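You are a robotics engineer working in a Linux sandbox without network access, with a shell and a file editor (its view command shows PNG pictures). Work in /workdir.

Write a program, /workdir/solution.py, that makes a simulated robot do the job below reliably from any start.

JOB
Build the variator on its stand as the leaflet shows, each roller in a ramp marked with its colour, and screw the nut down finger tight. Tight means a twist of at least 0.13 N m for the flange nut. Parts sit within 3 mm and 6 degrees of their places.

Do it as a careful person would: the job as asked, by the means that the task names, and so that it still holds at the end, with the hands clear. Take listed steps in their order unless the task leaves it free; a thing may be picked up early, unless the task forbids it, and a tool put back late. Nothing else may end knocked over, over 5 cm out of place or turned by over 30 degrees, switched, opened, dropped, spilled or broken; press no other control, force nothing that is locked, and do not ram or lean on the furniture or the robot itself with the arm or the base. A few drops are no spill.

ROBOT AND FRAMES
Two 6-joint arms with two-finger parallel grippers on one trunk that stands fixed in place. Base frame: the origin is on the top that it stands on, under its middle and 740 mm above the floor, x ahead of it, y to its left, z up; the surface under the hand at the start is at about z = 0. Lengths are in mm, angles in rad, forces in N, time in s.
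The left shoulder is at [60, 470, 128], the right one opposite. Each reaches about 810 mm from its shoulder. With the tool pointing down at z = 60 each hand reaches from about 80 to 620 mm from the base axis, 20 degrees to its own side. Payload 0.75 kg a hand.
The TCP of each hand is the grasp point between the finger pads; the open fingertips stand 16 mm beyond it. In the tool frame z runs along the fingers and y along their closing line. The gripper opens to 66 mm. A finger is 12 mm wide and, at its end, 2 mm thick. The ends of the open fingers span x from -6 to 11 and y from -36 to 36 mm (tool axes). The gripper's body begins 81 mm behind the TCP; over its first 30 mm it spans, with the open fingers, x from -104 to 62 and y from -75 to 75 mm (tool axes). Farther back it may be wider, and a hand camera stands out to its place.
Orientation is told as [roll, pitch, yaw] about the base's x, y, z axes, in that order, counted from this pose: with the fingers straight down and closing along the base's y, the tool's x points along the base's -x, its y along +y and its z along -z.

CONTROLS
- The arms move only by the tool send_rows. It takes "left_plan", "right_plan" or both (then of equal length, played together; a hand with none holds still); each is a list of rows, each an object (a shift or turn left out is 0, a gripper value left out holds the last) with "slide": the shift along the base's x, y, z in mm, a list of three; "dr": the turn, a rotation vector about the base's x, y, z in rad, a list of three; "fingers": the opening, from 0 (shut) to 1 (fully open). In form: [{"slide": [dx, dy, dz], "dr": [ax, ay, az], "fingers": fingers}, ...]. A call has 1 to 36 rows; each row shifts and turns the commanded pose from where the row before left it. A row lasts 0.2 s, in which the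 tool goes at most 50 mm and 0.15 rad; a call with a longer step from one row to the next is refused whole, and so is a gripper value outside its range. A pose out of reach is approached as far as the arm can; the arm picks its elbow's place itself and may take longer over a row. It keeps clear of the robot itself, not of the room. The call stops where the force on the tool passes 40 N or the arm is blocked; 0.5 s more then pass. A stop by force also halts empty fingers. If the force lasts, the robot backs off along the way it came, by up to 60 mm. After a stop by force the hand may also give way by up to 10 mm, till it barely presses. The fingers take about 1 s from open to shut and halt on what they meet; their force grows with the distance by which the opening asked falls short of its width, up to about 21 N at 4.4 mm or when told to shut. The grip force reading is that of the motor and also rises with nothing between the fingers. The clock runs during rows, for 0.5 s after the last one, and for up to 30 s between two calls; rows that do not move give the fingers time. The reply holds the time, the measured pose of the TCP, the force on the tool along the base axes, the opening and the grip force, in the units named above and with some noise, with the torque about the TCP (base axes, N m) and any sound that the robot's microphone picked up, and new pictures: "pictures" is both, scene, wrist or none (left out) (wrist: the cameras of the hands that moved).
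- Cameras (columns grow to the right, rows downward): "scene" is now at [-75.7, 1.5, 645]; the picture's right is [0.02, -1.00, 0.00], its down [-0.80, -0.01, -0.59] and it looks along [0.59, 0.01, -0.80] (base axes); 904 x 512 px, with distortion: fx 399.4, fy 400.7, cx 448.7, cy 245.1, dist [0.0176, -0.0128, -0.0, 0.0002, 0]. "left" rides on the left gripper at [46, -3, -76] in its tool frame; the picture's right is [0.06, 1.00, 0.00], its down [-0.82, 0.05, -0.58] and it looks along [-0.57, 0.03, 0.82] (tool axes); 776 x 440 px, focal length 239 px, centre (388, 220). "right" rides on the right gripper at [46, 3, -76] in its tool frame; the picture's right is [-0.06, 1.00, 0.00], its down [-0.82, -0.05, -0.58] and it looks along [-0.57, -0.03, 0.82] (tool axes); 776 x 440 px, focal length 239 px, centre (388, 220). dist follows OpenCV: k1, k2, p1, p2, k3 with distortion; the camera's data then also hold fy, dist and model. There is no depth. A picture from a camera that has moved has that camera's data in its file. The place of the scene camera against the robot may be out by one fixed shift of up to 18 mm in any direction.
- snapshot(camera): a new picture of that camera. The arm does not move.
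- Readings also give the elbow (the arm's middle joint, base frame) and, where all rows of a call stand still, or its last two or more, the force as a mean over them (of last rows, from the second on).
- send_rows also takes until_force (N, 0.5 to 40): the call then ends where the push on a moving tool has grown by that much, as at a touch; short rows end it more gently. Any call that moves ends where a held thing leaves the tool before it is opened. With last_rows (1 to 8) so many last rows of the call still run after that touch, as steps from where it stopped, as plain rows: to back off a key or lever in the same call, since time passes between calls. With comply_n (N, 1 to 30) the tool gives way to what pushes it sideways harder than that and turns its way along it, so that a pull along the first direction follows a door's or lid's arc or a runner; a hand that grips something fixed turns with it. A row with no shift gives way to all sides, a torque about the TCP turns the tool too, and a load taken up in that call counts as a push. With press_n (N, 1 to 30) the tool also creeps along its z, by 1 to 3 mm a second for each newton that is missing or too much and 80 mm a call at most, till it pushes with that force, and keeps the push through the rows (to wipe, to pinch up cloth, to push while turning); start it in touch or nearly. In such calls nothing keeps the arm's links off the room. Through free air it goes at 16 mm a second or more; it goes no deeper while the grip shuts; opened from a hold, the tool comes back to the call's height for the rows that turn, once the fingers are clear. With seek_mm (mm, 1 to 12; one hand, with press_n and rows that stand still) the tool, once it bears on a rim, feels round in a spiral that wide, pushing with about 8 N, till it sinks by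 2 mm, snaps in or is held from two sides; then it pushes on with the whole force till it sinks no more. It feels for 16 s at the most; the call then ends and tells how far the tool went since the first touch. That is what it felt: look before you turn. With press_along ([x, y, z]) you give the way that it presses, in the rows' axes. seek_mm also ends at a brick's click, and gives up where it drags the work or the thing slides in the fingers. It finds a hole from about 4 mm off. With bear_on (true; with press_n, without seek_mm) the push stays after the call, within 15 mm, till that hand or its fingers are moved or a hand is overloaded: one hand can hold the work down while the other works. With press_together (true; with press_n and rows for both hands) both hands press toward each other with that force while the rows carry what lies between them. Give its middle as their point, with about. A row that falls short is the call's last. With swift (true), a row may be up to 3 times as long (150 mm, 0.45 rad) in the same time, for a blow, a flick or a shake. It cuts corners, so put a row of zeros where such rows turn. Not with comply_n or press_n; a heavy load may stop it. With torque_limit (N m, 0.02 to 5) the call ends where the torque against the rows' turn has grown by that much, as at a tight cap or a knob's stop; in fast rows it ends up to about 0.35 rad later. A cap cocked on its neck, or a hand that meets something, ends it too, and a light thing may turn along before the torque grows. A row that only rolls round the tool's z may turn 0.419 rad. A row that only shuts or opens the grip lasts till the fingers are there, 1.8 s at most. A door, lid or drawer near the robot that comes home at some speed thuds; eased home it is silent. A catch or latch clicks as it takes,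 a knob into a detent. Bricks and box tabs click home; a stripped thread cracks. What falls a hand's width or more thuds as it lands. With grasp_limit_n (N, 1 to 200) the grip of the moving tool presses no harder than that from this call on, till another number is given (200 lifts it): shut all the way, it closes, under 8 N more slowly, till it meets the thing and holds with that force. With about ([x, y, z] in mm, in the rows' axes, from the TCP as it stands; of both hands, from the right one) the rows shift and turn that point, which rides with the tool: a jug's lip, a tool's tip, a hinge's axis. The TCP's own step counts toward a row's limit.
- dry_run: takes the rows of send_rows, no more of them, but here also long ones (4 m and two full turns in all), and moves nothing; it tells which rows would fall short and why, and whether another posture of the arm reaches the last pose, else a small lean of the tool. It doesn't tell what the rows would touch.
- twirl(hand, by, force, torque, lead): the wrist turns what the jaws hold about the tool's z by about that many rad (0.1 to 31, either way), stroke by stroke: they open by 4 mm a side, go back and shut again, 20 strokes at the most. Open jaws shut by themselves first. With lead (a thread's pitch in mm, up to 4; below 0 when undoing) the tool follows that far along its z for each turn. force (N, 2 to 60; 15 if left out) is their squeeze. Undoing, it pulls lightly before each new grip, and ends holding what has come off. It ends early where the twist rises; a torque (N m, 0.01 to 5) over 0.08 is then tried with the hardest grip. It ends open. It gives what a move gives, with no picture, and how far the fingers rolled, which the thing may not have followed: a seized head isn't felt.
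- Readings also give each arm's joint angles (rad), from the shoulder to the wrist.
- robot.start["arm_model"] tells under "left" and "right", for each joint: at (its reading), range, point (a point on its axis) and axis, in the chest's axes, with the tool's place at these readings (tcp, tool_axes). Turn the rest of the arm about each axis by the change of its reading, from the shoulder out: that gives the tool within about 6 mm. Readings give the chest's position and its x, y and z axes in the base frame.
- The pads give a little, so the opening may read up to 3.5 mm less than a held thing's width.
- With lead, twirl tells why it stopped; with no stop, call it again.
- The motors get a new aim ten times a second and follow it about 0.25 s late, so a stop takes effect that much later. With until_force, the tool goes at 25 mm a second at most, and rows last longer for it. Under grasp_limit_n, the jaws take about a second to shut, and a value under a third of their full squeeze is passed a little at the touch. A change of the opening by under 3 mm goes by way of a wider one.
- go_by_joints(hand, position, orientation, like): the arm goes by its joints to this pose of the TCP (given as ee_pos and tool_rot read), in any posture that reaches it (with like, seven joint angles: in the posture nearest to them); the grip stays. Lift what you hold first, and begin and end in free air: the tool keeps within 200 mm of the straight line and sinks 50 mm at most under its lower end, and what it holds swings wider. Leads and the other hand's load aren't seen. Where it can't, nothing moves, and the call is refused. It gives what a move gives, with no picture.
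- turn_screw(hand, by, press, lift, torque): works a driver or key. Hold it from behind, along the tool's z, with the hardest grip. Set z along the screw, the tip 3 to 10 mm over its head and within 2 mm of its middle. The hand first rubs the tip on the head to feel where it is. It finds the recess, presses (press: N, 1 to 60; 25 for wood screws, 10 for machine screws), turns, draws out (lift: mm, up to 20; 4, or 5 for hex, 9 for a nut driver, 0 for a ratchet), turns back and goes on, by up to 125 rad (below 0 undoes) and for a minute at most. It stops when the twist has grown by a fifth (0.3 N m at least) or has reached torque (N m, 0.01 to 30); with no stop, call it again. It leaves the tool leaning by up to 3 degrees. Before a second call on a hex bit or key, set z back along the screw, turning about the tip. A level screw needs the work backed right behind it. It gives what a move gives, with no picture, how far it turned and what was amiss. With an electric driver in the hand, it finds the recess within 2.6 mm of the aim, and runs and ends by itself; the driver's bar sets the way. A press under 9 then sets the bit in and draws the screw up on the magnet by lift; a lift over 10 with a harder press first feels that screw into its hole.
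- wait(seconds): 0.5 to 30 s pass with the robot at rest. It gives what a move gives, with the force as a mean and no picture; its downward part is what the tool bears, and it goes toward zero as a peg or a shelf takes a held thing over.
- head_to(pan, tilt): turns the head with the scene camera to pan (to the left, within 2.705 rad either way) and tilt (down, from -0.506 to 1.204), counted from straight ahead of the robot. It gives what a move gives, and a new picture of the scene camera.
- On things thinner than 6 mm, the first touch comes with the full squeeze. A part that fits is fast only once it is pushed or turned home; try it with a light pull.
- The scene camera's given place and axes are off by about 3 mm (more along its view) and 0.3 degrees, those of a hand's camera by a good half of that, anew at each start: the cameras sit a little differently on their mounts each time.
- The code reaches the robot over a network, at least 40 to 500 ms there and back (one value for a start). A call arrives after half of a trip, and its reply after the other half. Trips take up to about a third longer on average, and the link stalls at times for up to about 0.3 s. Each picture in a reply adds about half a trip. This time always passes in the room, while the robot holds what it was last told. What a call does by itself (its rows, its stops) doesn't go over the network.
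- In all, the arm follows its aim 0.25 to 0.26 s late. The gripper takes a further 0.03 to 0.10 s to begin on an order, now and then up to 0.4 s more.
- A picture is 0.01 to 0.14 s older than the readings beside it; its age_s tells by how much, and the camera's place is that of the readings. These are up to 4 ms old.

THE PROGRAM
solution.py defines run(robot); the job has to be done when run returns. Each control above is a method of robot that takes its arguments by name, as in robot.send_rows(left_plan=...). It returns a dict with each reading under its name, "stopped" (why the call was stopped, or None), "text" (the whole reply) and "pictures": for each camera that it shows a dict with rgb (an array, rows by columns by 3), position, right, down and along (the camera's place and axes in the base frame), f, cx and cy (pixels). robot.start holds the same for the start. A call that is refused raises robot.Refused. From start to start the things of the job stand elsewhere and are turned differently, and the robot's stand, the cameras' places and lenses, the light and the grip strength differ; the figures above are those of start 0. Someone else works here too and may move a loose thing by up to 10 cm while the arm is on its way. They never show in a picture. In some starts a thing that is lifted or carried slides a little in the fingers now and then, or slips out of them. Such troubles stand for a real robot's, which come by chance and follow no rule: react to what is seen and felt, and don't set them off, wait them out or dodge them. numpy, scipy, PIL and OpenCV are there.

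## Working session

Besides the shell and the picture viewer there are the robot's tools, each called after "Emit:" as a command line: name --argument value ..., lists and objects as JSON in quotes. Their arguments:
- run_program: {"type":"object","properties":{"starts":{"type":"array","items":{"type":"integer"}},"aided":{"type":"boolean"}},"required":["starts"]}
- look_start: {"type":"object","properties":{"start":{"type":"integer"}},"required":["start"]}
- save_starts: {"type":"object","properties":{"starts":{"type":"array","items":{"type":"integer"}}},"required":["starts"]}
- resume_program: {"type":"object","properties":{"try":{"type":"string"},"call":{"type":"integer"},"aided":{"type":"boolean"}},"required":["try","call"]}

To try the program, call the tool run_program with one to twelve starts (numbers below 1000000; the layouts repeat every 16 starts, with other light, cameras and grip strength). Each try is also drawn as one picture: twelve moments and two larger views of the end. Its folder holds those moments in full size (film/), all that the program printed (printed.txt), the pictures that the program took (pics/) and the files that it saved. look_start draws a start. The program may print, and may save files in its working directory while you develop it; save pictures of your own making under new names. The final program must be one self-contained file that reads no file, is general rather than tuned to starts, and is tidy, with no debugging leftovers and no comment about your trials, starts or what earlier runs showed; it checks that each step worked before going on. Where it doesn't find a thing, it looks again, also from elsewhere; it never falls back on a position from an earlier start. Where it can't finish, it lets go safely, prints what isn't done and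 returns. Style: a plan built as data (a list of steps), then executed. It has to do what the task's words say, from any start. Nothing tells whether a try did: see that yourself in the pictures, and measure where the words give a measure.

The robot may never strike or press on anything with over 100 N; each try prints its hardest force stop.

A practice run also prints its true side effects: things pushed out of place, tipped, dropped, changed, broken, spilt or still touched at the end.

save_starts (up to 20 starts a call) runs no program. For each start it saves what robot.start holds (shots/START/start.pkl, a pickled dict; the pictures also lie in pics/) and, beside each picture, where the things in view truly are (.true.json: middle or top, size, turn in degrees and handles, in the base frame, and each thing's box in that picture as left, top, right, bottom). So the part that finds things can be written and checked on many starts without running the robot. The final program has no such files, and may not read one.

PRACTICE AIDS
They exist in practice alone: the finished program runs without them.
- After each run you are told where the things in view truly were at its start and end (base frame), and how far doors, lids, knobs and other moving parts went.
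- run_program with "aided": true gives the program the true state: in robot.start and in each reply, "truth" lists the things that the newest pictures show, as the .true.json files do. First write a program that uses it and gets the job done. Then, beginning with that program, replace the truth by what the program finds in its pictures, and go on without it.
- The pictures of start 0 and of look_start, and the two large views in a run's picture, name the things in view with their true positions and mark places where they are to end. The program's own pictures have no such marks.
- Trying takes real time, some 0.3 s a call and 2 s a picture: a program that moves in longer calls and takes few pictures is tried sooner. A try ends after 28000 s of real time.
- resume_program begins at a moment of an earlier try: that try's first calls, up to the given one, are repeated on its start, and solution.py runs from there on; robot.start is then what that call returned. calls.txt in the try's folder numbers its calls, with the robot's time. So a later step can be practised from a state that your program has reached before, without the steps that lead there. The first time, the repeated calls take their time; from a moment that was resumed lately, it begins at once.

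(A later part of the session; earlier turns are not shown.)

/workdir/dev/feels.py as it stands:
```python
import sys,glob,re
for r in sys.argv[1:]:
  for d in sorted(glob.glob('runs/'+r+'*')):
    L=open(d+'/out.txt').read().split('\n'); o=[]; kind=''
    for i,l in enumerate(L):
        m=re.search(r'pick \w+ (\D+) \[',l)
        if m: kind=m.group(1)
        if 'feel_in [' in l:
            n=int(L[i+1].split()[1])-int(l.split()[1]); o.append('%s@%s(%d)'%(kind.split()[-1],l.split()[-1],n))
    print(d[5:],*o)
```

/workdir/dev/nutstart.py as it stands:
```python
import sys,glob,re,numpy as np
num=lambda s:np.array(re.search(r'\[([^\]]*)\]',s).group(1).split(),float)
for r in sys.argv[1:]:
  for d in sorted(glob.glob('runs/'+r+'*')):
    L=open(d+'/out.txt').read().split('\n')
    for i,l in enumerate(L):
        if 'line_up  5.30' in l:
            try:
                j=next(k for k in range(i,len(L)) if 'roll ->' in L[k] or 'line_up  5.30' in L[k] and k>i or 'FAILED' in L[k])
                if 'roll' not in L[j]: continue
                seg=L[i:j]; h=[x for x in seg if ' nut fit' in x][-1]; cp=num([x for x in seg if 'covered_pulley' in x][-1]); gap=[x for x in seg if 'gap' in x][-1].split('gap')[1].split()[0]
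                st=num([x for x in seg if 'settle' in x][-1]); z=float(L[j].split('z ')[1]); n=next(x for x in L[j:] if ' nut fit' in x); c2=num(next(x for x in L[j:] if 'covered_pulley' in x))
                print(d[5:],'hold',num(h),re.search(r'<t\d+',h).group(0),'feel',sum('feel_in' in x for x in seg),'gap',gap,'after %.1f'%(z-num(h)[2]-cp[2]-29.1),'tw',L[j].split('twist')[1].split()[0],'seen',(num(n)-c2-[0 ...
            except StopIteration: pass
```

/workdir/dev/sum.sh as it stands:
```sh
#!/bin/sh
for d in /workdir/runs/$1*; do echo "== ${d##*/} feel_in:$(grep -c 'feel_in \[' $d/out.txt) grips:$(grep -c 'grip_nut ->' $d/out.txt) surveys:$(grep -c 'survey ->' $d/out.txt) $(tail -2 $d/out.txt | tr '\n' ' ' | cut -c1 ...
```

Emit:
run_program --starts '[145,146,147,148,149,150,151,152,153,154,155,156]'

```text
start 145: the program ran to its end; ended at 663 s after 375 calls; force stops 0; side effects: none; picture: runs/032_start145/film.png
truly, at the start (base frame, mm): steel sleeve middle [369.0, 253.0, 29.0], turned 144.0 degrees; variator pulley middle [310.0, 105.0, 24.0], turned 23.0 degrees; red roller middle [301.0, -195.0, 19.0], turned 0.0 degrees; green roller middle [246.0, -195.0, 19.0], turned 0.0 degrees; red roller middle [246.0, -257.0, 19.0], turned 0.0 degrees; green roller middle [301.0, -257.0, 19.0], turned 0.0 degrees; red roller middle [301.0, -319.0, 19.0], turned 0.0 degrees; green roller middle [246.0, -319.0, 19.0], turned 0.0 degrees; ramp plate middle [427.0, -363.0, 21.0], turned -37.0 degrees; flange nut middle [447.0, -106.0, 16.0], turned -48.0 degrees; brown shorts middle [365.0, 567.0, 38.0], its own corners (two of the hem, then the upper outer ends) [[376.0, 612.0, 5.0], [246.0, 603.0, 5.0], [247.0, 498.0, 10.0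], [395.0, 473.0, 6.0]], the middle of its top edge [290.0, 546.0, 5.0], 18% lying open; small yellow tub middle [345.0, 560.0, 43.0], turned -90.0 degrees; variator stand middle [295.0, -60.0, 49.0], turned -90.0 degrees; variator parts board middle [340.0, -60.0, 7.0], turned -90.0 degrees
truly, at the end (base frame, mm): steel sleeve middle [293.0, -62.0, 45.0], turned 77.0 degrees; variator pulley middle [293.0, -62.0, 49.0], turned 33.0 degrees; red roller middle [269.0, -49.0, 50.0], turned 153.0 degrees; red roller middle [317.0, -47.0, 50.0], turned 33.0 degrees; green roller middle [292.0, -34.0, 50.0], turned 93.0 degrees; ramp plate middle [293.0, -62.0, 65.0], turned 32.0 degrees; flange nut middle [294.0, -62.0, 82.0], turned -107.0 degrees; brown shorts middle [365.0, 567.0, 38.0], its own corners (two of the hem, then the upper outer ends) [[376.0, 612.0, 5.0], [246.0, 603.0, 5.0], [247.0, 498.0, 10.0], [395.0, 473.0, 6.0]], the middle of its top edge [290.0, 546.0, 5.0], 18% lying open; small yellow tub middle [345.0, 560.0, 43.0], turned -90.0 degrees; red t-shirt middle [344.0, -784.0, 53.0], its own corners (two of the hem, then the upper outer ends) [[334.0, -719.0, 6.0], [308.0, -731.0, 5.0], [345.0, -698.0, 5.0], [237.0, -763.0, 58.0]], the middle of its top edge [307.0, -817.0, 107.0], 11% lying open; large white tub middle [235.0, -790.0, 43.0], turned -90.0 degrees; green t-shirt middle [106.0, -783.0, 53.0], its own corners (two of the hem, then the upper outer ends) [[171.0, -774.0, 6.0], [160.0, -748.0, 5.0], [192.0, -785.0, 5.0], [127.0, -676.0, 58.0]], the middle of its top edge [73.0, -746.0, 107.0], 11% lying open

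start 146: the program ran to its end; ended at 655 s after 339 calls; force stops 0; side effects: none; picture: runs/032_start146/film.png
truly, at the start (base frame, mm): steel sleeve middle [382.0, -94.0, 29.0], turned 41.0 degrees; variator pulley middle [401.0, 145.0, 24.0], turned -173.0 degrees; red roller middle [301.0, -195.0, 19.0], turned 0.0 degrees; green roller middle [246.0, -195.0, 19.0], turned 0.0 degrees; red roller middle [246.0, -257.0, 19.0], turned 0.0 degrees; green roller middle [301.0, -257.0, 19.0], turned 0.0 degrees; red roller middle [301.0, -319.0, 19.0], turned 0.0 degrees; green roller middle [246.0, -319.0, 19.0], turned 0.0 degrees; ramp plate middle [403.0, -306.0, 21.0], turned -54.0 degrees; flange nut middle [138.0, -128.0, 6.0], turned 4.0 degrees; variator stand middle [295.0, -60.0, 49.0], turned -90.0 degrees; variator parts board middle [340.0, -60.0, 7.0], turned -90.0 degrees; variator leaflet middle [613.0, -85.0, 133.0], turned -91.0 degrees; red t-shirt middle [343.0, -784.0, 53.0], its own corners (two of the hem, then the upper outer ends) [[334.0, -719.0, 6.0], [308.0, -731.0, 5.0], [345.0, -698.0, 5.0], [237.0, -763.0, 58.0]], the middle of its top edge [306.0, -817.0, 107.0], 11% lying open; large white tub middle [235.0, -790.0, 43.0], turned -90.0 degrees
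truly, at the end (base frame, mm): steel sleeve middle [294.0, -62.0, 45.0], turned 50.0 degrees; variator pulley middle [294.0, -62.0, 49.0], turned 151.0 degrees; red roller middle [295.0, -90.0, 50.0], turned 91.0 degrees; green roller middle [270.0, -76.0, 50.0], turned -149.0 degrees; ramp plate middle [294.0, -61.0, 65.0], turned -89.0 degrees; flange nut middle [294.0, -62.0, 82.0], turned -49.0 degrees; brown shorts middle [366.0, 566.0, 38.0], its own corners (two of the hem, then the upper outer ends) [[376.0, 612.0, 5.0], [246.0, 603.0, 5.0], [248.0, 498.0, 10.0], [396.0, 473.0, 6.0]], the middle of its top edge [290.0, 546.0, 5.0], 18% lying open; small yellow tub middle [345.0, 560.0, 43.0], turned -90.0 degrees; red t-shirt middle [343.0, -784.0, 53.0], its own corners (two of the hem, then the upper outer ends) [[334.0, -719.0, 6.0], [308.0, -731.0, 5.0], [345.0, -698.0, 5.0], [237.0, -763.0, 58.0]], the middle of its top edge [306.0, -817.0, 107.0], 11% lying open; large white tub middle [235.0, -790.0, 43.0], turned -90.0 degrees; green t-shirt middle [105.0, -783.0, 53.0], its own corners (two of the hem, then the upper outer ends) [[171.0, -774.0, 6.0], [159.0, -748.0, 5.0], [192.0, -785.0, 5.0], [127.0, -677.0, 58.0]], the middle of its top edge [73.0, -746.0, 107.0], 11% lying open; variator stand middle [294.0, -62.0, 49.0], turned -90.0 degrees

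start 147: the program ran to its end; ended at 716 s after 387 calls; force stops 0; side effects: none; picture: runs/032_start147/film.png
truly, at the start (base frame, mm): steel sleeve middle [174.0, -201.0, 19.0], turned 174.0 degrees; variator pulley middle [366.0, 219.0, 24.0], turned -40.0 degrees; red roller middle [301.0, -195.0, 19.0], turned 0.0 degrees; green roller middle [246.0, -195.0, 19.0], turned 0.0 degrees; red roller middle [246.0, -257.0, 19.0], turned 0.0 degrees; green roller middle [301.0, -257.0, 19.0], turned 0.0 degrees; red roller middle [301.0, -319.0, 19.0], turned 0.0 degrees; green roller middle [246.0, -319.0, 19.0], turned 0.0 degrees; ramp plate middle [431.0, -59.0, 21.0], turned 101.0 degrees; flange nut middle [477.0, -162.0, 12.0], turned -85.0 degrees; brown shorts middle [366.0, 566.0, 38.0], its own corners (two of the hem, then the upper outer ends) [[376.0, 612.0, 5.0], [246.0, 603.0, 5.0], [248.0, 498.0, 10.0], [396.0, 473.0, 6.0]], the middle of its top edge [290.0, 546.0, 5.0], 18% lying open; small yellow tub middle [345.0, 560.0, 43.0], turned -90.0 degrees; variator stand middle [295.0, -60.0, 49.0], turned -90.0 degrees; variator parts board middle [340.0, -60.0, 7.0], turned -90.0 degrees
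truly, at the end (base frame, mm): steel sleeve middle [295.0, -64.0, 45.0], turned 168.0 degrees; variator pulley middle [294.0, -64.0, 49.0], turned -89.0 degrees; green roller middle [270.0, -78.0, 50.0], turned 31.0 degrees; green roller middle [293.0, -36.0, 50.0], turned 91.0 degrees; ramp plate middle [295.0, -64.0, 65.0], turned 151.0 degrees; flange nut middle [295.0, -64.0, 82.0], turned -7.0 degrees; brown shorts middle [366.0, 566.0, 38.0], its own corners (two of the hem, then the upper outer ends) [[376.0, 612.0, 5.0], [246.0, 603.0, 5.0], [248.0, 498.0, 10.0], [396.0, 473.0, 6.0]], the middle of its top edge [290.0, 546.0, 5.0], 18% lying open; small yellow tub middle [345.0, 560.0, 43.0], turned -90.0 degrees; red t-shirt middle [343.0, -784.0, 53.0], its own corners (two of the hem, then the upper outer ends) [[334.0, -719.0, 6.0], [308.0, -731.0, 5.0], [345.0, -698.0, 5.0], [237.0, -763.0, 58.0]], the middle of its top edge [306.0, -817.0, 107.0], 11% lying open; large white tub middle [235.0, -790.0, 43.0], turned -90.0 degrees; green t-shirt middle [105.0, -783.0, 53.0], its own corners (two of the hem, then the upper outer ends) [[171.0, -774.0, 6.0], [159.0, -748.0, 5.0], [192.0, -785.0, 5.0], [127.0, -677.0, 58.0]], the middle of its top edge [73.0, -746.0, 107.0], 11% lying open; variator stand middle [295.0, -64.0, 49.0], turned -91.0 degrees; variator parts board middle [340.0, -62.0, 7.0], turned -90.0 degrees

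start 148: the program ran to its end; ended at 642 s after 377 calls; force stops 0; side effects: none; picture: runs/032_start148/film.png
truly, at the start (base frame, mm): steel sleeve middle [430.0, -119.0, 29.0], turned -103.0 degrees; variator pulley middle [166.0, -74.0, 15.0], turned -97.0 degrees; red roller middle [301.0, -195.0, 19.0], turned 0.0 degrees; green roller middle [246.0, -195.0, 19.0], turned 0.0 degrees; red roller middle [246.0, -257.0, 19.0], turned 0.0 degrees; green roller middle [301.0, -257.0, 19.0], turned 0.0 degrees; red roller middle [301.0, -319.0, 19.0], turned 0.0 degrees; green roller middle [246.0, -319.0, 19.0], turned 0.0 degrees; ramp plate middle [408.0, -344.0, 21.0], turned 124.0 degrees; flange nut middle [258.0, 107.0, 16.0], turned -50.0 degrees; brown shorts middle [365.0, 567.0, 38.0], its own corners (two of the hem, then the upper outer ends) [[376.0, 612.0, 5.0], [246.0, 603.0, 5.0], [247.0, 498.0, 10.0], [395.0, 473.0, 6.0]], the middle of its top edge [290.0, 546.0, 5.0], 18% lying open; small yellow tub middle [345.0, 560.0, 43.0], turned -90.0 degrees; variator stand middle [295.0, -60.0, 49.0], turned -90.0 degrees
truly, at the end (base frame, mm): variator pulley middle [295.0, -60.0, 49.0], turned -87.0 degrees; ramp plate middle [295.0, -61.0, 65.0], turned 152.0 degrees; flange nut middle [294.0, -61.0, 82.0], turned -106.0 degrees; brown shorts middle [365.0, 567.0, 38.0], its own corners (two of the hem, then the upper outer ends) [[376.0, 612.0, 5.0], [246.0, 603.0, 5.0], [247.0, 498.0, 10.0], [395.0, 473.0, 6.0]], the middle of its top edge [290.0, 546.0, 5.0], 18% lying open; small yellow tub middle [345.0, 560.0, 43.0], turned -90.0 degrees; red t-shirt middle [344.0, -784.0, 53.0], its own corners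 (two of the hem, then the upper outer ends) [[334.0, -719.0, 6.0], [308.0, -731.0, 5.0], [345.0, -698.0, 5.0], [237.0, -763.0, 58.0]], the middle of its top edge [307.0, -817.0, 107.0], 11% lying open; large white tub middle [235.0, -790.0, 43.0], turned -90.0 degrees; green t-shirt middle [106.0, -783.0, 53.0], its own corners (two of the hem, then the upper outer ends) [[171.0, -774.0, 6.0], [160.0, -748.0, 5.0], [192.0, -785.0, 5.0], [127.0, -676.0, 58.0]], the middle of its top edge [73.0, -746.0, 107.0], 11% lying open; variator leaflet middle [609.0, -136.0, 133.0], turned -90.0 degrees

start 149: the program ran to its end; ended at 626 s after 329 calls; force stops 0; side effects: none; picture: runs/032_start149/film.png
truly, at the start (base frame, mm): steel sleeve middle [412.0, 72.0, 29.0], turned 121.0 degrees; variator pulley middle [267.0, 127.0, 24.0], turned 103.0 degrees; red roller middle [301.0, -195.0, 19.0], turned 0.0 degrees; green roller middle [246.0, -195.0, 19.0], turned 0.0 degrees; red roller middle [246.0, -257.0, 19.0], turned 0.0 degrees; green roller middle [301.0, -257.0, 19.0], turned 0.0 degrees; red roller middle [301.0, -319.0, 19.0], turned 0.0 degrees; green roller middle [246.0, -319.0, 19.0], turned 0.0 degrees; ramp plate middle [419.0, -247.0, 21.0], turned 151.0 degrees; flange nut middle [167.0, -123.0, 6.0], turned 12.0 degrees; brown shorts middle [365.0, 567.0, 38.0], its own corners (two of the hem, then the upper outer ends) [[376.0, 612.0, 5.0], [246.0, 603.0, 5.0], [247.0, 498.0, 10.0], [395.0, 473.0, 6.0]], the middle of its top edge [290.0, 546.0, 5.0], 18% lying open; small yellow tub middle [345.0, 560.0, 43.0], turned -90.0 degrees
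truly, at the end (base frame, mm): variator pulley middle [295.0, -60.0, 49.0], turned 32.0 degrees; green roller middle [272.0, -75.0, 50.0], turned 32.0 degrees; red roller middle [271.0, -48.0, 50.0], turned 152.0 degrees; red roller middle [320.0, -46.0, 50.0], turned 32.0 degrees; green roller middle [295.0, -32.0, 50.0], turned 92.0 degrees; ramp plate middle [295.0, -60.0, 65.0], turned 151.0 degrees; flange nut middle [295.0, -60.0, 82.0], turned 13.0 degrees; brown shorts middle [365.0, 567.0, 38.0], its own corners (two of the hem, then the upper outer ends) [[376.0, 612.0, 5.0], [246.0, 603.0, 5.0], [247.0, 498.0, 10.0], [395.0, 473.0, 6.0]], the middle of its top edge [290.0, 546.0, 5.0], 18% lying open; small yellow tub middle [345.0, 560.0, 43.0], turned -90.0 degrees; red t-shirt middle [344.0, -784.0, 53.0], its own corners (two of the hem, then the upper outer ends) [[334.0, -719.0, 6.0], [308.0, -731.0, 5.0], [345.0, -698.0, 5.0], [237.0, -763.0, 58.0]], the middle of its top edge [307.0, -817.0, 107.0], 11% lying open; large white tub middle [235.0, -790.0, 43.0], turned -90.0 degrees; green t-shirt middle [106.0, -783.0, 53.0], its own corners (two of the hem, then the upper outer ends) [[171.0, -774.0, 6.0], [160.0, -748.0, 5.0], [192.0, -785.0, 5.0], [127.0, -676.0, 58.0]], the middle of its top edge [73.0, -746.0, 107.0], 11% lying open

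start 150: the program ran to its end; ended at 674 s after 364 calls; force stops 0; side effects: none; picture: runs/032_start150/film.png
truly, at the start (base frame, mm): steel sleeve middle [439.0, 91.0, 29.0], turned 66.0 degrees; variator pulley middle [239.0, 160.0, 24.0], turned 160.0 degrees; red roller middle [301.0, -195.0, 19.0], turned 0.0 degrees; green roller middle [246.0, -195.0, 19.0], turned 0.0 degrees; red roller middle [246.0, -257.0, 19.0], turned 0.0 degrees; green roller middle [301.0, -257.0, 19.0], turned 0.0 degrees; red roller middle [301.0, -319.0, 19.0], turned 0.0 degrees; green roller middle [246.0, -319.0, 19.0], turned 0.0 degrees; ramp plate middle [402.0, -270.0, 21.0], turned -90.0 degrees; flange nut middle [439.0, -183.0, 16.0], turned -19.0 degrees; variator stand middle [295.0, -60.0, 49.0], turned -90.0 degrees; variator parts board middle [340.0, -60.0, 7.0], turned -90.0 degrees; variator leaflet middle [605.0, -45.0, 133.0], turned -87.0 degrees
truly, at the end (base frame, mm): steel sleeve middle [294.0, -62.0, 45.0], turned 38.0 degrees; variator pulley middle [293.0, -62.0, 49.0], turned 152.0 degrees; red roller middle [294.0, -90.0, 50.0], turned -88.0 degrees; green roller middle [292.0, -34.0, 50.0], turned 92.0 degrees; ramp plate middle [294.0, -62.0, 65.0], turned -88.0 degrees; flange nut middle [294.0, -62.0, 82.0], turned 15.0 degrees; brown shorts middle [366.0, 566.0, 38.0], its own corners (two of the hem, then the upper outer ends) [[376.0, 612.0, 5.0], [246.0, 603.0, 5.0], [248.0, 498.0, 10.0], [396.0, 473.0, 6.0]], the middle of its top edge [290.0, 546.0, 5.0], 18% lying open; small yellow tub middle [345.0, 560.0, 43.0], turned -90.0 degrees; red t-shirt middle [343.0, -784.0, 53.0], its own corners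 (two of the hem, then the upper outer ends) [[334.0, -719.0, 6.0], [308.0, -731.0, 5.0], [345.0, -698.0, 5.0], [237.0, -763.0, 58.0]], the middle of its top edge [306.0, -817.0, 107.0], 11% lying open; large white tub middle [235.0, -790.0, 43.0], turned -90.0 degrees; green t-shirt middle [105.0, -783.0, 53.0], its own corners (two of the hem, then the upper outer ends) [[171.0, -774.0, 6.0], [159.0, -748.0, 5.0], [192.0, -785.0, 5.0], [127.0, -677.0, 58.0]], the middle of its top edge [73.0, -746.0, 107.0], 11% lying open; variator stand middle [294.0, -62.0, 49.0], turned -90.0 degrees; variator parts board middle [339.0, -61.0, 7.0], turned -90.0 degrees

start 151: the program ran to its end; ended at 673 s after 343 calls; force stops 0; side effects: none; picture: runs/032_start151/film.png
truly, at the start (base frame, mm): steel sleeve middle [171.0, -163.0, 12.0], turned -90.0 degrees; variator pulley middle [353.0, 185.0, 24.0], turned -107.0 degrees; red roller middle [301.0, -195.0, 19.0], turned 0.0 degrees; green roller middle [246.0, -195.0, 19.0], turned 0.0 degrees; red roller middle [246.0, -257.0, 19.0], turned 0.0 degrees; green roller middle [301.0, -257.0, 19.0], turned 0.0 degrees; red roller middle [301.0, -319.0, 19.0], turned 0.0 degrees; green roller middle [246.0, -319.0, 19.0], turned 0.0 degrees; ramp plate middle [425.0, -350.0, 21.0], turned 171.0 degrees; flange nut middle [418.0, -119.0, 16.0], turned 63.0 degrees; brown shorts middle [365.0, 567.0, 38.0], its own corners (two of the hem, then the upper outer ends) [[376.0, 612.0, 5.0], [246.0, 603.0, 5.0], [247.0, 498.0, 10.0], [395.0, 473.0, 6.0]], the middle of its top edge [290.0, 546.0, 5.0], 18% lying open; small yellow tub middle [345.0, 560.0, 43.0], turned -90.0 degrees; red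 t-shirt middle [344.0, -784.0, 53.0], its own corners (two of the hem, then the upper outer ends) [[334.0, -719.0, 6.0], [308.0, -731.0, 5.0], [345.0, -698.0, 5.0], [237.0, -763.0, 58.0]], the middle of its top edge [307.0, -817.0, 107.0], 11% lying open
truly, at the end (base frame, mm): variator pulley middle [293.0, -63.0, 49.0], turned 150.0 degrees; green roller middle [268.0, -76.0, 50.0], turned 30.0 degrees; red roller middle [317.0, -48.0, 50.0], turned 30.0 degrees; red roller middle [268.0, -49.0, 50.0], turned 150.0 degrees; green roller middle [293.0, -35.0, 50.0], turned 90.0 degrees; ramp plate middle [293.0, -63.0, 65.0], turned 149.0 degrees; flange nut middle [293.0, -63.0, 82.0], turned 72.0 degrees; brown shorts middle [365.0, 567.0, 38.0], its own corners (two of the hem, then the upper outer ends) [[376.0, 612.0, 5.0], [246.0, 603.0, 5.0], [247.0, 498.0, 10.0], [395.0, 473.0, 6.0]], the middle of its top edge [290.0, 546.0, 5.0], 18% lying open; small yellow tub middle [345.0, 560.0, 43.0], turned -90.0 degrees; red t-shirt middle [344.0, -784.0, 53.0], its own corners (two of the hem, then the upper outer ends) [[334.0, -719.0, 6.0], [308.0, -731.0, 5.0], [345.0, -698.0, 5.0], [237.0, -763.0, 58.0]], the middle of its top edge [307.0, -817.0, 107.0], 11% lying open; large white tub middle [235.0, -790.0, 43.0], turned -90.0 degrees; green t-shirt middle [106.0, -783.0, 53.0], its own corners (two of the hem, then the upper outer ends) [[171.0, -774.0, 6.0], [160.0, -748.0, 5.0], [192.0, -785.0, 5.0], [127.0, -676.0, 58.0]], the middle of its top edge [73.0, -746.0, 107.0], 11% lying open; variator stand middle [293.0, -63.0, 49.0], turned -90.0 degrees; variator parts board middle [339.0, -61.0, 7.0], turned -90.0 degrees

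start 152: the program ran to its end; ended at 625 s after 329 calls; force stops 0; side effects: none; picture: runs/032_start152/film.png
truly, at the start (base frame, mm): steel sleeve middle [231.0, 81.0, 29.0], turned 16.0 degrees; variator pulley middle [419.0, 201.0, 24.0], turned -171.0 degrees; red roller middle [301.0, -195.0, 19.0], turned 0.0 degrees; green roller middle [246.0, -195.0, 19.0], turned 0.0 degrees; red roller middle [246.0, -257.0, 19.0], turned 0.0 degrees; green roller middle [301.0, -257.0, 19.0], turned 0.0 degrees; red roller middle [301.0, -319.0, 19.0], turned 0.0 degrees; green roller middle [246.0, -319.0, 19.0], turned 0.0 degrees; ramp plate middle [436.0, -316.0, 21.0], turned -158.0 degrees; flange nut middle [166.0, -196.0, 6.0], turned -143.0 degrees; brown shorts middle [365.0, 567.0, 38.0], its own corners (two of the hem, then the upper outer ends) [[376.0, 612.0, 5.0], [246.0, 603.0, 5.0], [247.0, 498.0, 10.0], [395.0, 473.0, 6.0]], the middle of its top edge [290.0, 546.0, 5.0], 18% lying open; small yellow tub middle [345.0, 560.0, 43.0], turned -90.0 degrees
truly, at the end (base frame, mm): steel sleeve middle [294.0, -62.0, 45.0], turned 6.0 degrees; variator pulley middle [294.0, -62.0, 49.0], turned 153.0 degrees; green roller middle [293.0, -34.0, 50.0], turned 93.0 degrees; ramp plate middle [294.0, -62.0, 65.0], turned -87.0 degrees; flange nut middle [294.0, -62.0, 82.0], turned -164.0 degrees; brown shorts middle [365.0, 567.0, 38.0], its own corners (two of the hem, then the upper outer ends) [[376.0, 612.0, 5.0], [246.0, 603.0, 5.0], [247.0, 498.0, 10.0], [395.0, 473.0, 6.0]], the middle of its top edge [290.0, 546.0, 5.0], 18% lying open; small yellow tub middle [345.0, 560.0, 43.0], turned -90.0 degrees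; red t-shirt middle [344.0, -784.0, 53.0], its own corners (two of the hem, then the upper outer ends) [[334.0, -719.0, 6.0], [308.0, -731.0, 5.0], [345.0, -698.0, 5.0], [237.0, -763.0, 58.0]], the middle of its top edge [307.0, -817.0, 107.0], 11% lying open; large white tub middle [235.0, -790.0, 43.0], turned -90.0 degrees; variator stand middle [294.0, -62.0, 49.0], turned -90.0 degrees; variator parts board middle [340.0, -60.0, 7.0], turned -90.0 degrees

start 153: the program ran to its end; ended at 718 s after 396 calls; force stops 0; side effects: none; picture: runs/032_start153/film.png
truly, at the start (base frame, mm): steel sleeve middle [449.0, 135.0, 29.0], turned 45.0 degrees; variator pulley middle [343.0, 247.0, 24.0], turned 31.0 degrees; red roller middle [301.0, -195.0, 19.0], turned 0.0 degrees; green roller middle [246.0, -195.0, 19.0], turned 0.0 degrees; red roller middle [246.0, -257.0, 19.0], turned 0.0 degrees; green roller middle [301.0, -257.0, 19.0], turned 0.0 degrees; red roller middle [301.0, -319.0, 19.0], turned 0.0 degrees; green roller middle [246.0, -319.0, 19.0], turned 0.0 degrees; ramp plate middle [156.0, -170.0, 11.0], turned -160.0 degrees; flange nut middle [404.0, -77.0, 16.0], turned 155.0 degrees; brown shorts middle [366.0, 566.0, 38.0], its own corners (two of the hem, then the upper outer ends) [[376.0, 612.0, 5.0], [246.0, 603.0, 5.0], [248.0, 498.0, 10.0], [396.0, 473.0, 6.0]], the middle of its top edge [290.0, 546.0, 5.0], 18% lying open; small yellow tub middle [345.0, 560.0, 43.0], turned -90.0 degrees; red t-shirt middle [343.0, -784.0, 53.0], its own corners (two of the hem, then the upper outer ends) [[334.0, -719.0, 6.0], [308.0, -731.0, 5.0], [345.0, -698.0, 5.0], [237.0, -763.0, 58.0]], the middle of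 its top edge [306.0, -817.0, 107.0], 11% lying open; variator stand middle [295.0, -60.0, 49.0], turned -90.0 degrees; variator parts board middle [340.0, -60.0, 7.0], turned -90.0 degrees
truly, at the end (base frame, mm): variator pulley middle [292.0, -64.0, 49.0], turned -88.0 degrees; red roller middle [293.0, -92.0, 50.0], turned 92.0 degrees; red roller middle [267.0, -51.0, 50.0], turned 152.0 degrees; green roller middle [292.0, -36.0, 50.0], turned 92.0 degrees; ramp plate middle [292.0, -64.0, 65.0], turned 151.0 degrees; flange nut middle [292.0, -64.0, 82.0], turned 136.0 degrees; brown shorts middle [366.0, 566.0, 38.0], its own corners (two of the hem, then the upper outer ends) [[376.0, 612.0, 5.0], [246.0, 603.0, 5.0], [248.0, 498.0, 10.0], [396.0, 473.0, 6.0]], the middle of its top edge [290.0, 546.0, 5.0], 18% lying open; small yellow tub middle [345.0, 560.0, 43.0], turned -90.0 degrees; red t-shirt middle [343.0, -784.0, 53.0], its own corners (two of the hem, then the upper outer ends) [[334.0, -719.0, 6.0], [308.0, -731.0, 5.0], [345.0, -698.0, 5.0], [237.0, -763.0, 58.0]], the middle of its top edge [306.0, -817.0, 107.0], 11% lying open; large white tub middle [235.0, -790.0, 43.0], turned -90.0 degrees; green t-shirt middle [105.0, -783.0, 53.0], its own corners (two of the hem, then the upper outer ends) [[171.0, -774.0, 6.0], [159.0, -748.0, 5.0], [192.0, -785.0, 5.0], [127.0, -677.0, 58.0]], the middle of its top edge [73.0, -746.0, 107.0], 11% lying open; variator stand middle [292.0, -64.0, 49.0], turned -90.0 degrees; variator parts board middle [339.0, -61.0, 7.0], turned -90.0 degrees

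start 154: the program ran to its end; ended at 660 s after 349 calls; force stops 0; side effects: none; picture: runs/032_start154/film.png
truly, at the start (base frame, mm): steel sleeve middle [437.0, 133.0, 29.0], turned -86.0 degrees; variator pulley middle [318.0, 121.0, 24.0], turned -136.0 degrees; red roller middle [301.0, -195.0, 19.0], turned 0.0 degrees; green roller middle [246.0, -195.0, 19.0], turned 0.0 degrees; red roller middle [246.0, -257.0, 19.0], turned 0.0 degrees; green roller middle [301.0, -257.0, 19.0], turned 0.0 degrees; red roller middle [301.0, -319.0, 19.0], turned 0.0 degrees; green roller middle [246.0, -319.0, 19.0], turned 0.0 degrees; ramp plate middle [423.0, -71.0, 21.0], turned -168.0 degrees; flange nut middle [175.0, -109.0, 6.0], turned 10.0 degrees; variator stand middle [295.0, -60.0, 49.0], turned -90.0 degrees; variator parts board middle [340.0, -60.0, 7.0], turned -90.0 degrees; variator leaflet middle [627.0, 2.0, 133.0], turned -89.0 degrees
truly, at the end (base frame, mm): variator pulley middle [293.0, -62.0, 49.0], turned 152.0 degrees; green roller middle [318.0, -75.0, 50.0], turned -28.0 degrees; red roller middle [294.0, -90.0, 50.0], turned -88.0 degrees; red roller middle [269.0, -49.0, 50.0], turned -28.0 degrees; green roller middle [293.0, -34.0, 50.0], turned 92.0 degrees; ramp plate middle [294.0, -62.0, 65.0], turned 151.0 degrees; flange nut middle [294.0, -62.0, 82.0], turned 14.0 degrees; brown shorts middle [366.0, 566.0, 38.0], its own corners (two of the hem, then the upper outer ends) [[376.0, 612.0, 5.0], [246.0, 603.0, 5.0], [248.0, 498.0, 10.0], [396.0, 473.0, 6.0]], the middle of its top edge [290.0, 546.0, 5.0], 18% lying open; small yellow tub middle [345.0, 560.0, 43.0], turned -90.0 degrees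; red t-shirt middle [343.0, -784.0, 53.0], its own corners (two of the hem, then the upper outer ends) [[334.0, -719.0, 6.0], [308.0, -731.0, 5.0], [345.0, -698.0, 5.0], [237.0, -763.0, 58.0]], the middle of its top edge [306.0, -817.0, 107.0], 11% lying open; large white tub middle [235.0, -790.0, 43.0], turned -90.0 degrees; green t-shirt middle [105.0, -783.0, 53.0], its own corners (two of the hem, then the upper outer ends) [[171.0, -774.0, 6.0], [159.0, -748.0, 5.0], [192.0, -785.0, 5.0], [127.0, -677.0, 58.0]], the middle of its top edge [73.0, -746.0, 107.0], 11% lying open; variator stand middle [294.0, -62.0, 49.0], turned -90.0 degrees

start 155: the program ran to its end; ended at 628 s after 343 calls; force stops 0; side effects: none; picture: runs/032_start155/film.png
truly, at the start (base frame, mm): steel sleeve middle [357.0, 229.0, 29.0], turned 64.0 degrees; variator pulley middle [153.0, -27.0, 14.0], turned -101.0 degrees; red roller middle [301.0, -195.0, 19.0], turned 0.0 degrees; green roller middle [246.0, -195.0, 19.0], turned 0.0 degrees; red roller middle [246.0, -257.0, 19.0], turned 0.0 degrees; green roller middle [301.0, -257.0, 19.0], turned 0.0 degrees; red roller middle [301.0, -319.0, 19.0], turned 0.0 degrees; green roller middle [246.0, -319.0, 19.0], turned 0.0 degrees; ramp plate middle [416.0, -151.0, 21.0], turned -178.0 degrees; flange nut middle [405.0, -4.0, 16.0], turned -127.0 degrees; brown shorts middle [366.0, 566.0, 38.0], its own corners (two of the hem, then the upper outer ends) [[376.0, 612.0, 5.0], [246.0, 603.0, 5.0], [248.0, 498.0, 10.0], [396.0, 473.0, 6.0]], the middle of its top edge [290.0, 546.0, 5.0], 18% lying open; small yellow tub middle [345.0, 560.0, 43.0], turned -90.0 degrees; variator stand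 middle [295.0, -60.0, 49.0], turned -90.0 degrees; variator parts board middle [340.0, -60.0, 7.0], turned -90.0 degrees; variator leaflet middle [587.0, -60.0, 133.0], turned -89.0 degrees
truly, at the end (base frame, mm): steel sleeve middle [295.0, -61.0, 45.0], turned 11.0 degrees; variator pulley middle [295.0, -61.0, 49.0], turned -89.0 degrees; red roller middle [271.0, -47.0, 50.0], turned -30.0 degrees; green roller middle [295.0, -33.0, 50.0], turned 91.0 degrees; ramp plate middle [295.0, -61.0, 65.0], turned 150.0 degrees; flange nut middle [295.0, -61.0, 82.0], turned -106.0 degrees; brown shorts middle [366.0, 566.0, 38.0], its own corners (two of the hem, then the upper outer ends) [[376.0, 612.0, 5.0], [246.0, 603.0, 5.0], [248.0, 498.0, 10.0], [396.0, 473.0, 6.0]], the middle of its top edge [290.0, 546.0, 5.0], 18% lying open; small yellow tub middle [345.0, 560.0, 43.0], turned -90.0 degrees; red t-shirt middle [343.0, -784.0, 53.0], its own corners (two of the hem, then the upper outer ends) [[334.0, -719.0, 6.0], [308.0, -731.0, 5.0], [345.0, -698.0, 5.0], [237.0, -763.0, 58.0]], the middle of its top edge [306.0, -817.0, 107.0], 11% lying open; large white tub middle [235.0, -790.0, 43.0], turned -90.0 degrees; green t-shirt middle [105.0, -783.0, 53.0], its own corners (two of the hem, then the upper outer ends) [[171.0, -774.0, 6.0], [159.0, -748.0, 5.0], [192.0, -785.0, 5.0], [127.0, -677.0, 58.0]], the middle of its top edge [73.0, -746.0, 107.0], 11% lying open; variator stand middle [295.0, -61.0, 49.0], turned -90.0 degrees; variator parts board middle [340.0, -60.0, 7.0], turned -90.0 degrees

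start 156: the program ran to its end; ended at 640 s after 343 calls; force stops 0; side effects: none; picture: runs/032_start156/film.png
truly, at the start (base frame, mm): steel sleeve middle [434.0, 17.0, 29.0], turned -40.0 degrees; variator pulley middle [256.0, 134.0, 24.0], turned 91.0 degrees; red roller middle [301.0, -195.0, 19.0], turned 0.0 degrees; green roller middle [246.0, -195.0, 19.0], turned 0.0 degrees; red roller middle [246.0, -257.0, 19.0], turned 0.0 degrees; green roller middle [301.0, -257.0, 19.0], turned 0.0 degrees; red roller middle [301.0, -319.0, 19.0], turned 0.0 degrees; green roller middle [246.0, -319.0, 19.0], turned 0.0 degrees; ramp plate middle [426.0, -126.0, 21.0], turned 73.0 degrees; flange nut middle [158.0, -211.0, 6.0], turned -16.0 degrees; variator stand middle [295.0, -60.0, 49.0], turned -90.0 degrees; variator parts board middle [340.0, -60.0, 7.0], turned -90.0 degrees; variator leaflet middle [615.0, -31.0, 133.0], turned -88.0 degrees
truly, at the end (base frame, mm): variator pulley middle [294.0, -63.0, 49.0], turned 31.0 degrees; green roller middle [270.0, -77.0, 50.0], turned 31.0 degrees; red roller middle [317.0, -48.0, 50.0], turned 31.0 degrees; red roller middle [269.0, -50.0, 50.0], turned 151.0 degrees; green roller middle [293.0, -35.0, 50.0], turned 91.0 degrees; ramp plate middle [294.0, -63.0, 65.0], turned 30.0 degrees; flange nut middle [294.0, -62.0, 82.0], turned -45.0 degrees; brown shorts middle [365.0, 567.0, 38.0], its own corners (two of the hem, then the upper outer ends) [[376.0, 612.0, 5.0], [246.0, 603.0, 5.0], [247.0, 498.0, 10.0], [395.0, 473.0, 6.0]], the middle of its top edge [290.0, 546.0, 5.0], 18% lying open; small yellow tub middle [345.0, 560.0, 43.0], turned -90.0 degrees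; red t-shirt middle [344.0, -784.0, 53.0], its own corners (two of the hem, then the upper outer ends) [[334.0, -719.0, 6.0], [308.0, -731.0, 5.0], [345.0, -698.0, 5.0], [237.0, -763.0, 58.0]], the middle of its top edge [307.0, -817.0, 107.0], 11% lying open; large white tub middle [235.0, -790.0, 43.0], turned -90.0 degrees; green t-shirt middle [106.0, -783.0, 53.0], its own corners (two of the hem, then the upper outer ends) [[171.0, -774.0, 6.0], [160.0, -748.0, 5.0], [192.0, -785.0, 5.0], [127.0, -676.0, 58.0]], the middle of its top edge [73.0, -746.0, 107.0], 11% lying open
```

```bash
cd /workdir && sh dev/sum.sh 032; python dev/feels.py 032 | tail -30; python dev/nutstart.py 032 | tail -15
```

```text
== 032_start145 feel_in:0 grips:7 surveys:1 The variator is built; the nut took 0.29 N m. cpu 29 mem 288 
== 032_start146 feel_in:2 grips:7 surveys:1 The variator is built; the nut took 0.29 N m. cpu 28 mem 290 
== 032_start147 feel_in:2 grips:7 surveys:1 The variator is built; the nut took 0.27 N m. cpu 29 mem 290 
 530 307    feel_in -> False 
== 032_start148 feel_in:8 grips:7 surveys:1 The variator is built; the nut took 0.31 N m. cpu 30 mem 286 
== 032_start149 feel_in:2 grips:7 surveys:2 The variator is built; the nut took 0.32 N m. cpu 32 mem 289 
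== 032_start150 feel_in:1 grips:7 surveys:2 The variator is built; the nut took 0.28 N m. cpu 34 mem 292 
== 032_start151 feel_in:1 grips:7 surveys:1 The variator is built; the nut took 0.27 N m. cpu 30 mem 291 
 408 220      FAILED the ramp plate slipped out of the right hand
 411 221  is_mounted -> False 
== 032_start152 feel_in:2 grips:7 surveys:1 The variator is built; the nut took 0.27 N m. cpu 28 mem 282 
== 032_start153 feel_in:2 grips:7 surveys:1 The variator is built; the nut took 0.27 N m. cpu 29 mem 286 
 449 254      feel_in -> False 
 449 254      FAILED the green roller does not reach its seat
== 032_start154 feel_in:0 grips:7 surveys:1 The variator is built; the nut took 0.29 N m. cpu 30 mem 286 
== 032_start155 feel_in:1 grips:7 surveys:1 The variator is built; the nut took 0.28 N m. cpu 28 mem 290 
== 032_start156 feel_in:0 grips:7 surveys:1 The variator is built; the nut took 0.25 N m. cpu 31 mem 286 
032_start145
032_start146 sleeve@y10>(1) plate@y33>(1)
032_start147 pulley@y32>(1) nut@y35>(21)
032_start148 sleeve@y20>(4) sleeve@y20>(1) sleeve@y20>(1) sleeve@y20>(4) sleeve@y20>(5) pulley@y32>(3) pulley@y32>(1) plate@y34>(1)
032_start149 pulley@y32>(1) roller@y62>(1)
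032_start150 sleeve@y-10>(1)
032_start151 pulley@y32>(1)
032_start152 sleeve@y-10>(1) nut@y34>(1)
032_start153 pulley@y32>(4) roller@y61>(21)
032_start154
032_start155 pulley@y32>(1)
032_start156
032_start145 hold [ 1.4  0.1 21.6] <t0 feel 0 gap -0.5 after -1.0 tw 0.10 seen [ 0.7 -0.1 -0.9] sh0.93 lm [0.2 0.2 0.2]
032_start146 hold [ 1.4 -0.  20.5] <t1 feel 0 gap 0.1 after -0.9 tw 0.09 seen [ 0.1 -0.1 -0.8] sh0.94 lm [-0.4  0.2  0.4]
032_start147 hold [ 1.8  0.  21.6] <t1 feel 2 gap 0.7 after -0.1 tw 0.08 seen [-0.1  0.7  0.3] sh0.97 lm [ 0.7  1.5 -0.2]
032_start148 hold [ 1.1  0.3 22.8] <t2 feel 0 gap -0.3 after -1.5 tw 0.08 seen [-0.1 -0.9 -0.1] sh0.87 lm [-0.5  0.   0. ]
032_start149 hold [ 2.2 -0.1 20.9] <t1 feel 0 gap 0.4 after -0.1 tw 0.06 seen [-0.7  0.  -0.1] sh0.89 lm [-0.4  1.3 -0.2]
032_start150 hold [-0.6 -0.  20.5] <t0 feel 0 gap 0.2 after -0.3 tw 0.08 seen [ 0.8  0.  -1.1] sh0.94 lm [-0.4 -0.7 -0.3]
032_start151 hold [ 1.4  0.  19.5] <t1 feel 0 gap 0.8 after 0.2 tw 0.05 seen [ 0.  -0.4  0.2] sh0.87 lm [-1.   0.2  0.6]
032_start152 hold [ 2.  -0.  19.7] <t1 feel 2 gap 0.9 after 0.1 tw 0.04 seen [-0.1  0.6 -0.8] sh0.94 lm [ 0.   0.7 -0.3]
032_start153 hold [ 1.4  0.3 21.7] <t1 feel 0 gap -0.3 after -0.6 tw 0.06 seen [ 0.7 -0.1 -0.8] sh0.93 lm [-0.4 -0.4  0.1]
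032_start154 hold [ 1.3  0.1 18.8] <t1 feel 0 gap 0.4 after -0.2 tw 0.06 seen [0.1 0.7 0.9] sh0.94 lm [ 0.  -0.3 -0.6]
032_start155 hold [ 0.9 -0.  21.8] <t0 feel 0 gap -0.3 after -0.9 tw 0.09 seen [-0.8 -0.2  0.3] sh0.89 lm [-0.7  0.3 -0.1]
032_start156 hold [ 0.6  0.2 21.2] <t0 feel 0 gap 0.5 after 0.0 tw 0.02 seen [0.  0.7 0.2] sh0.83 lm [-0.1  0.4  0.1]
```

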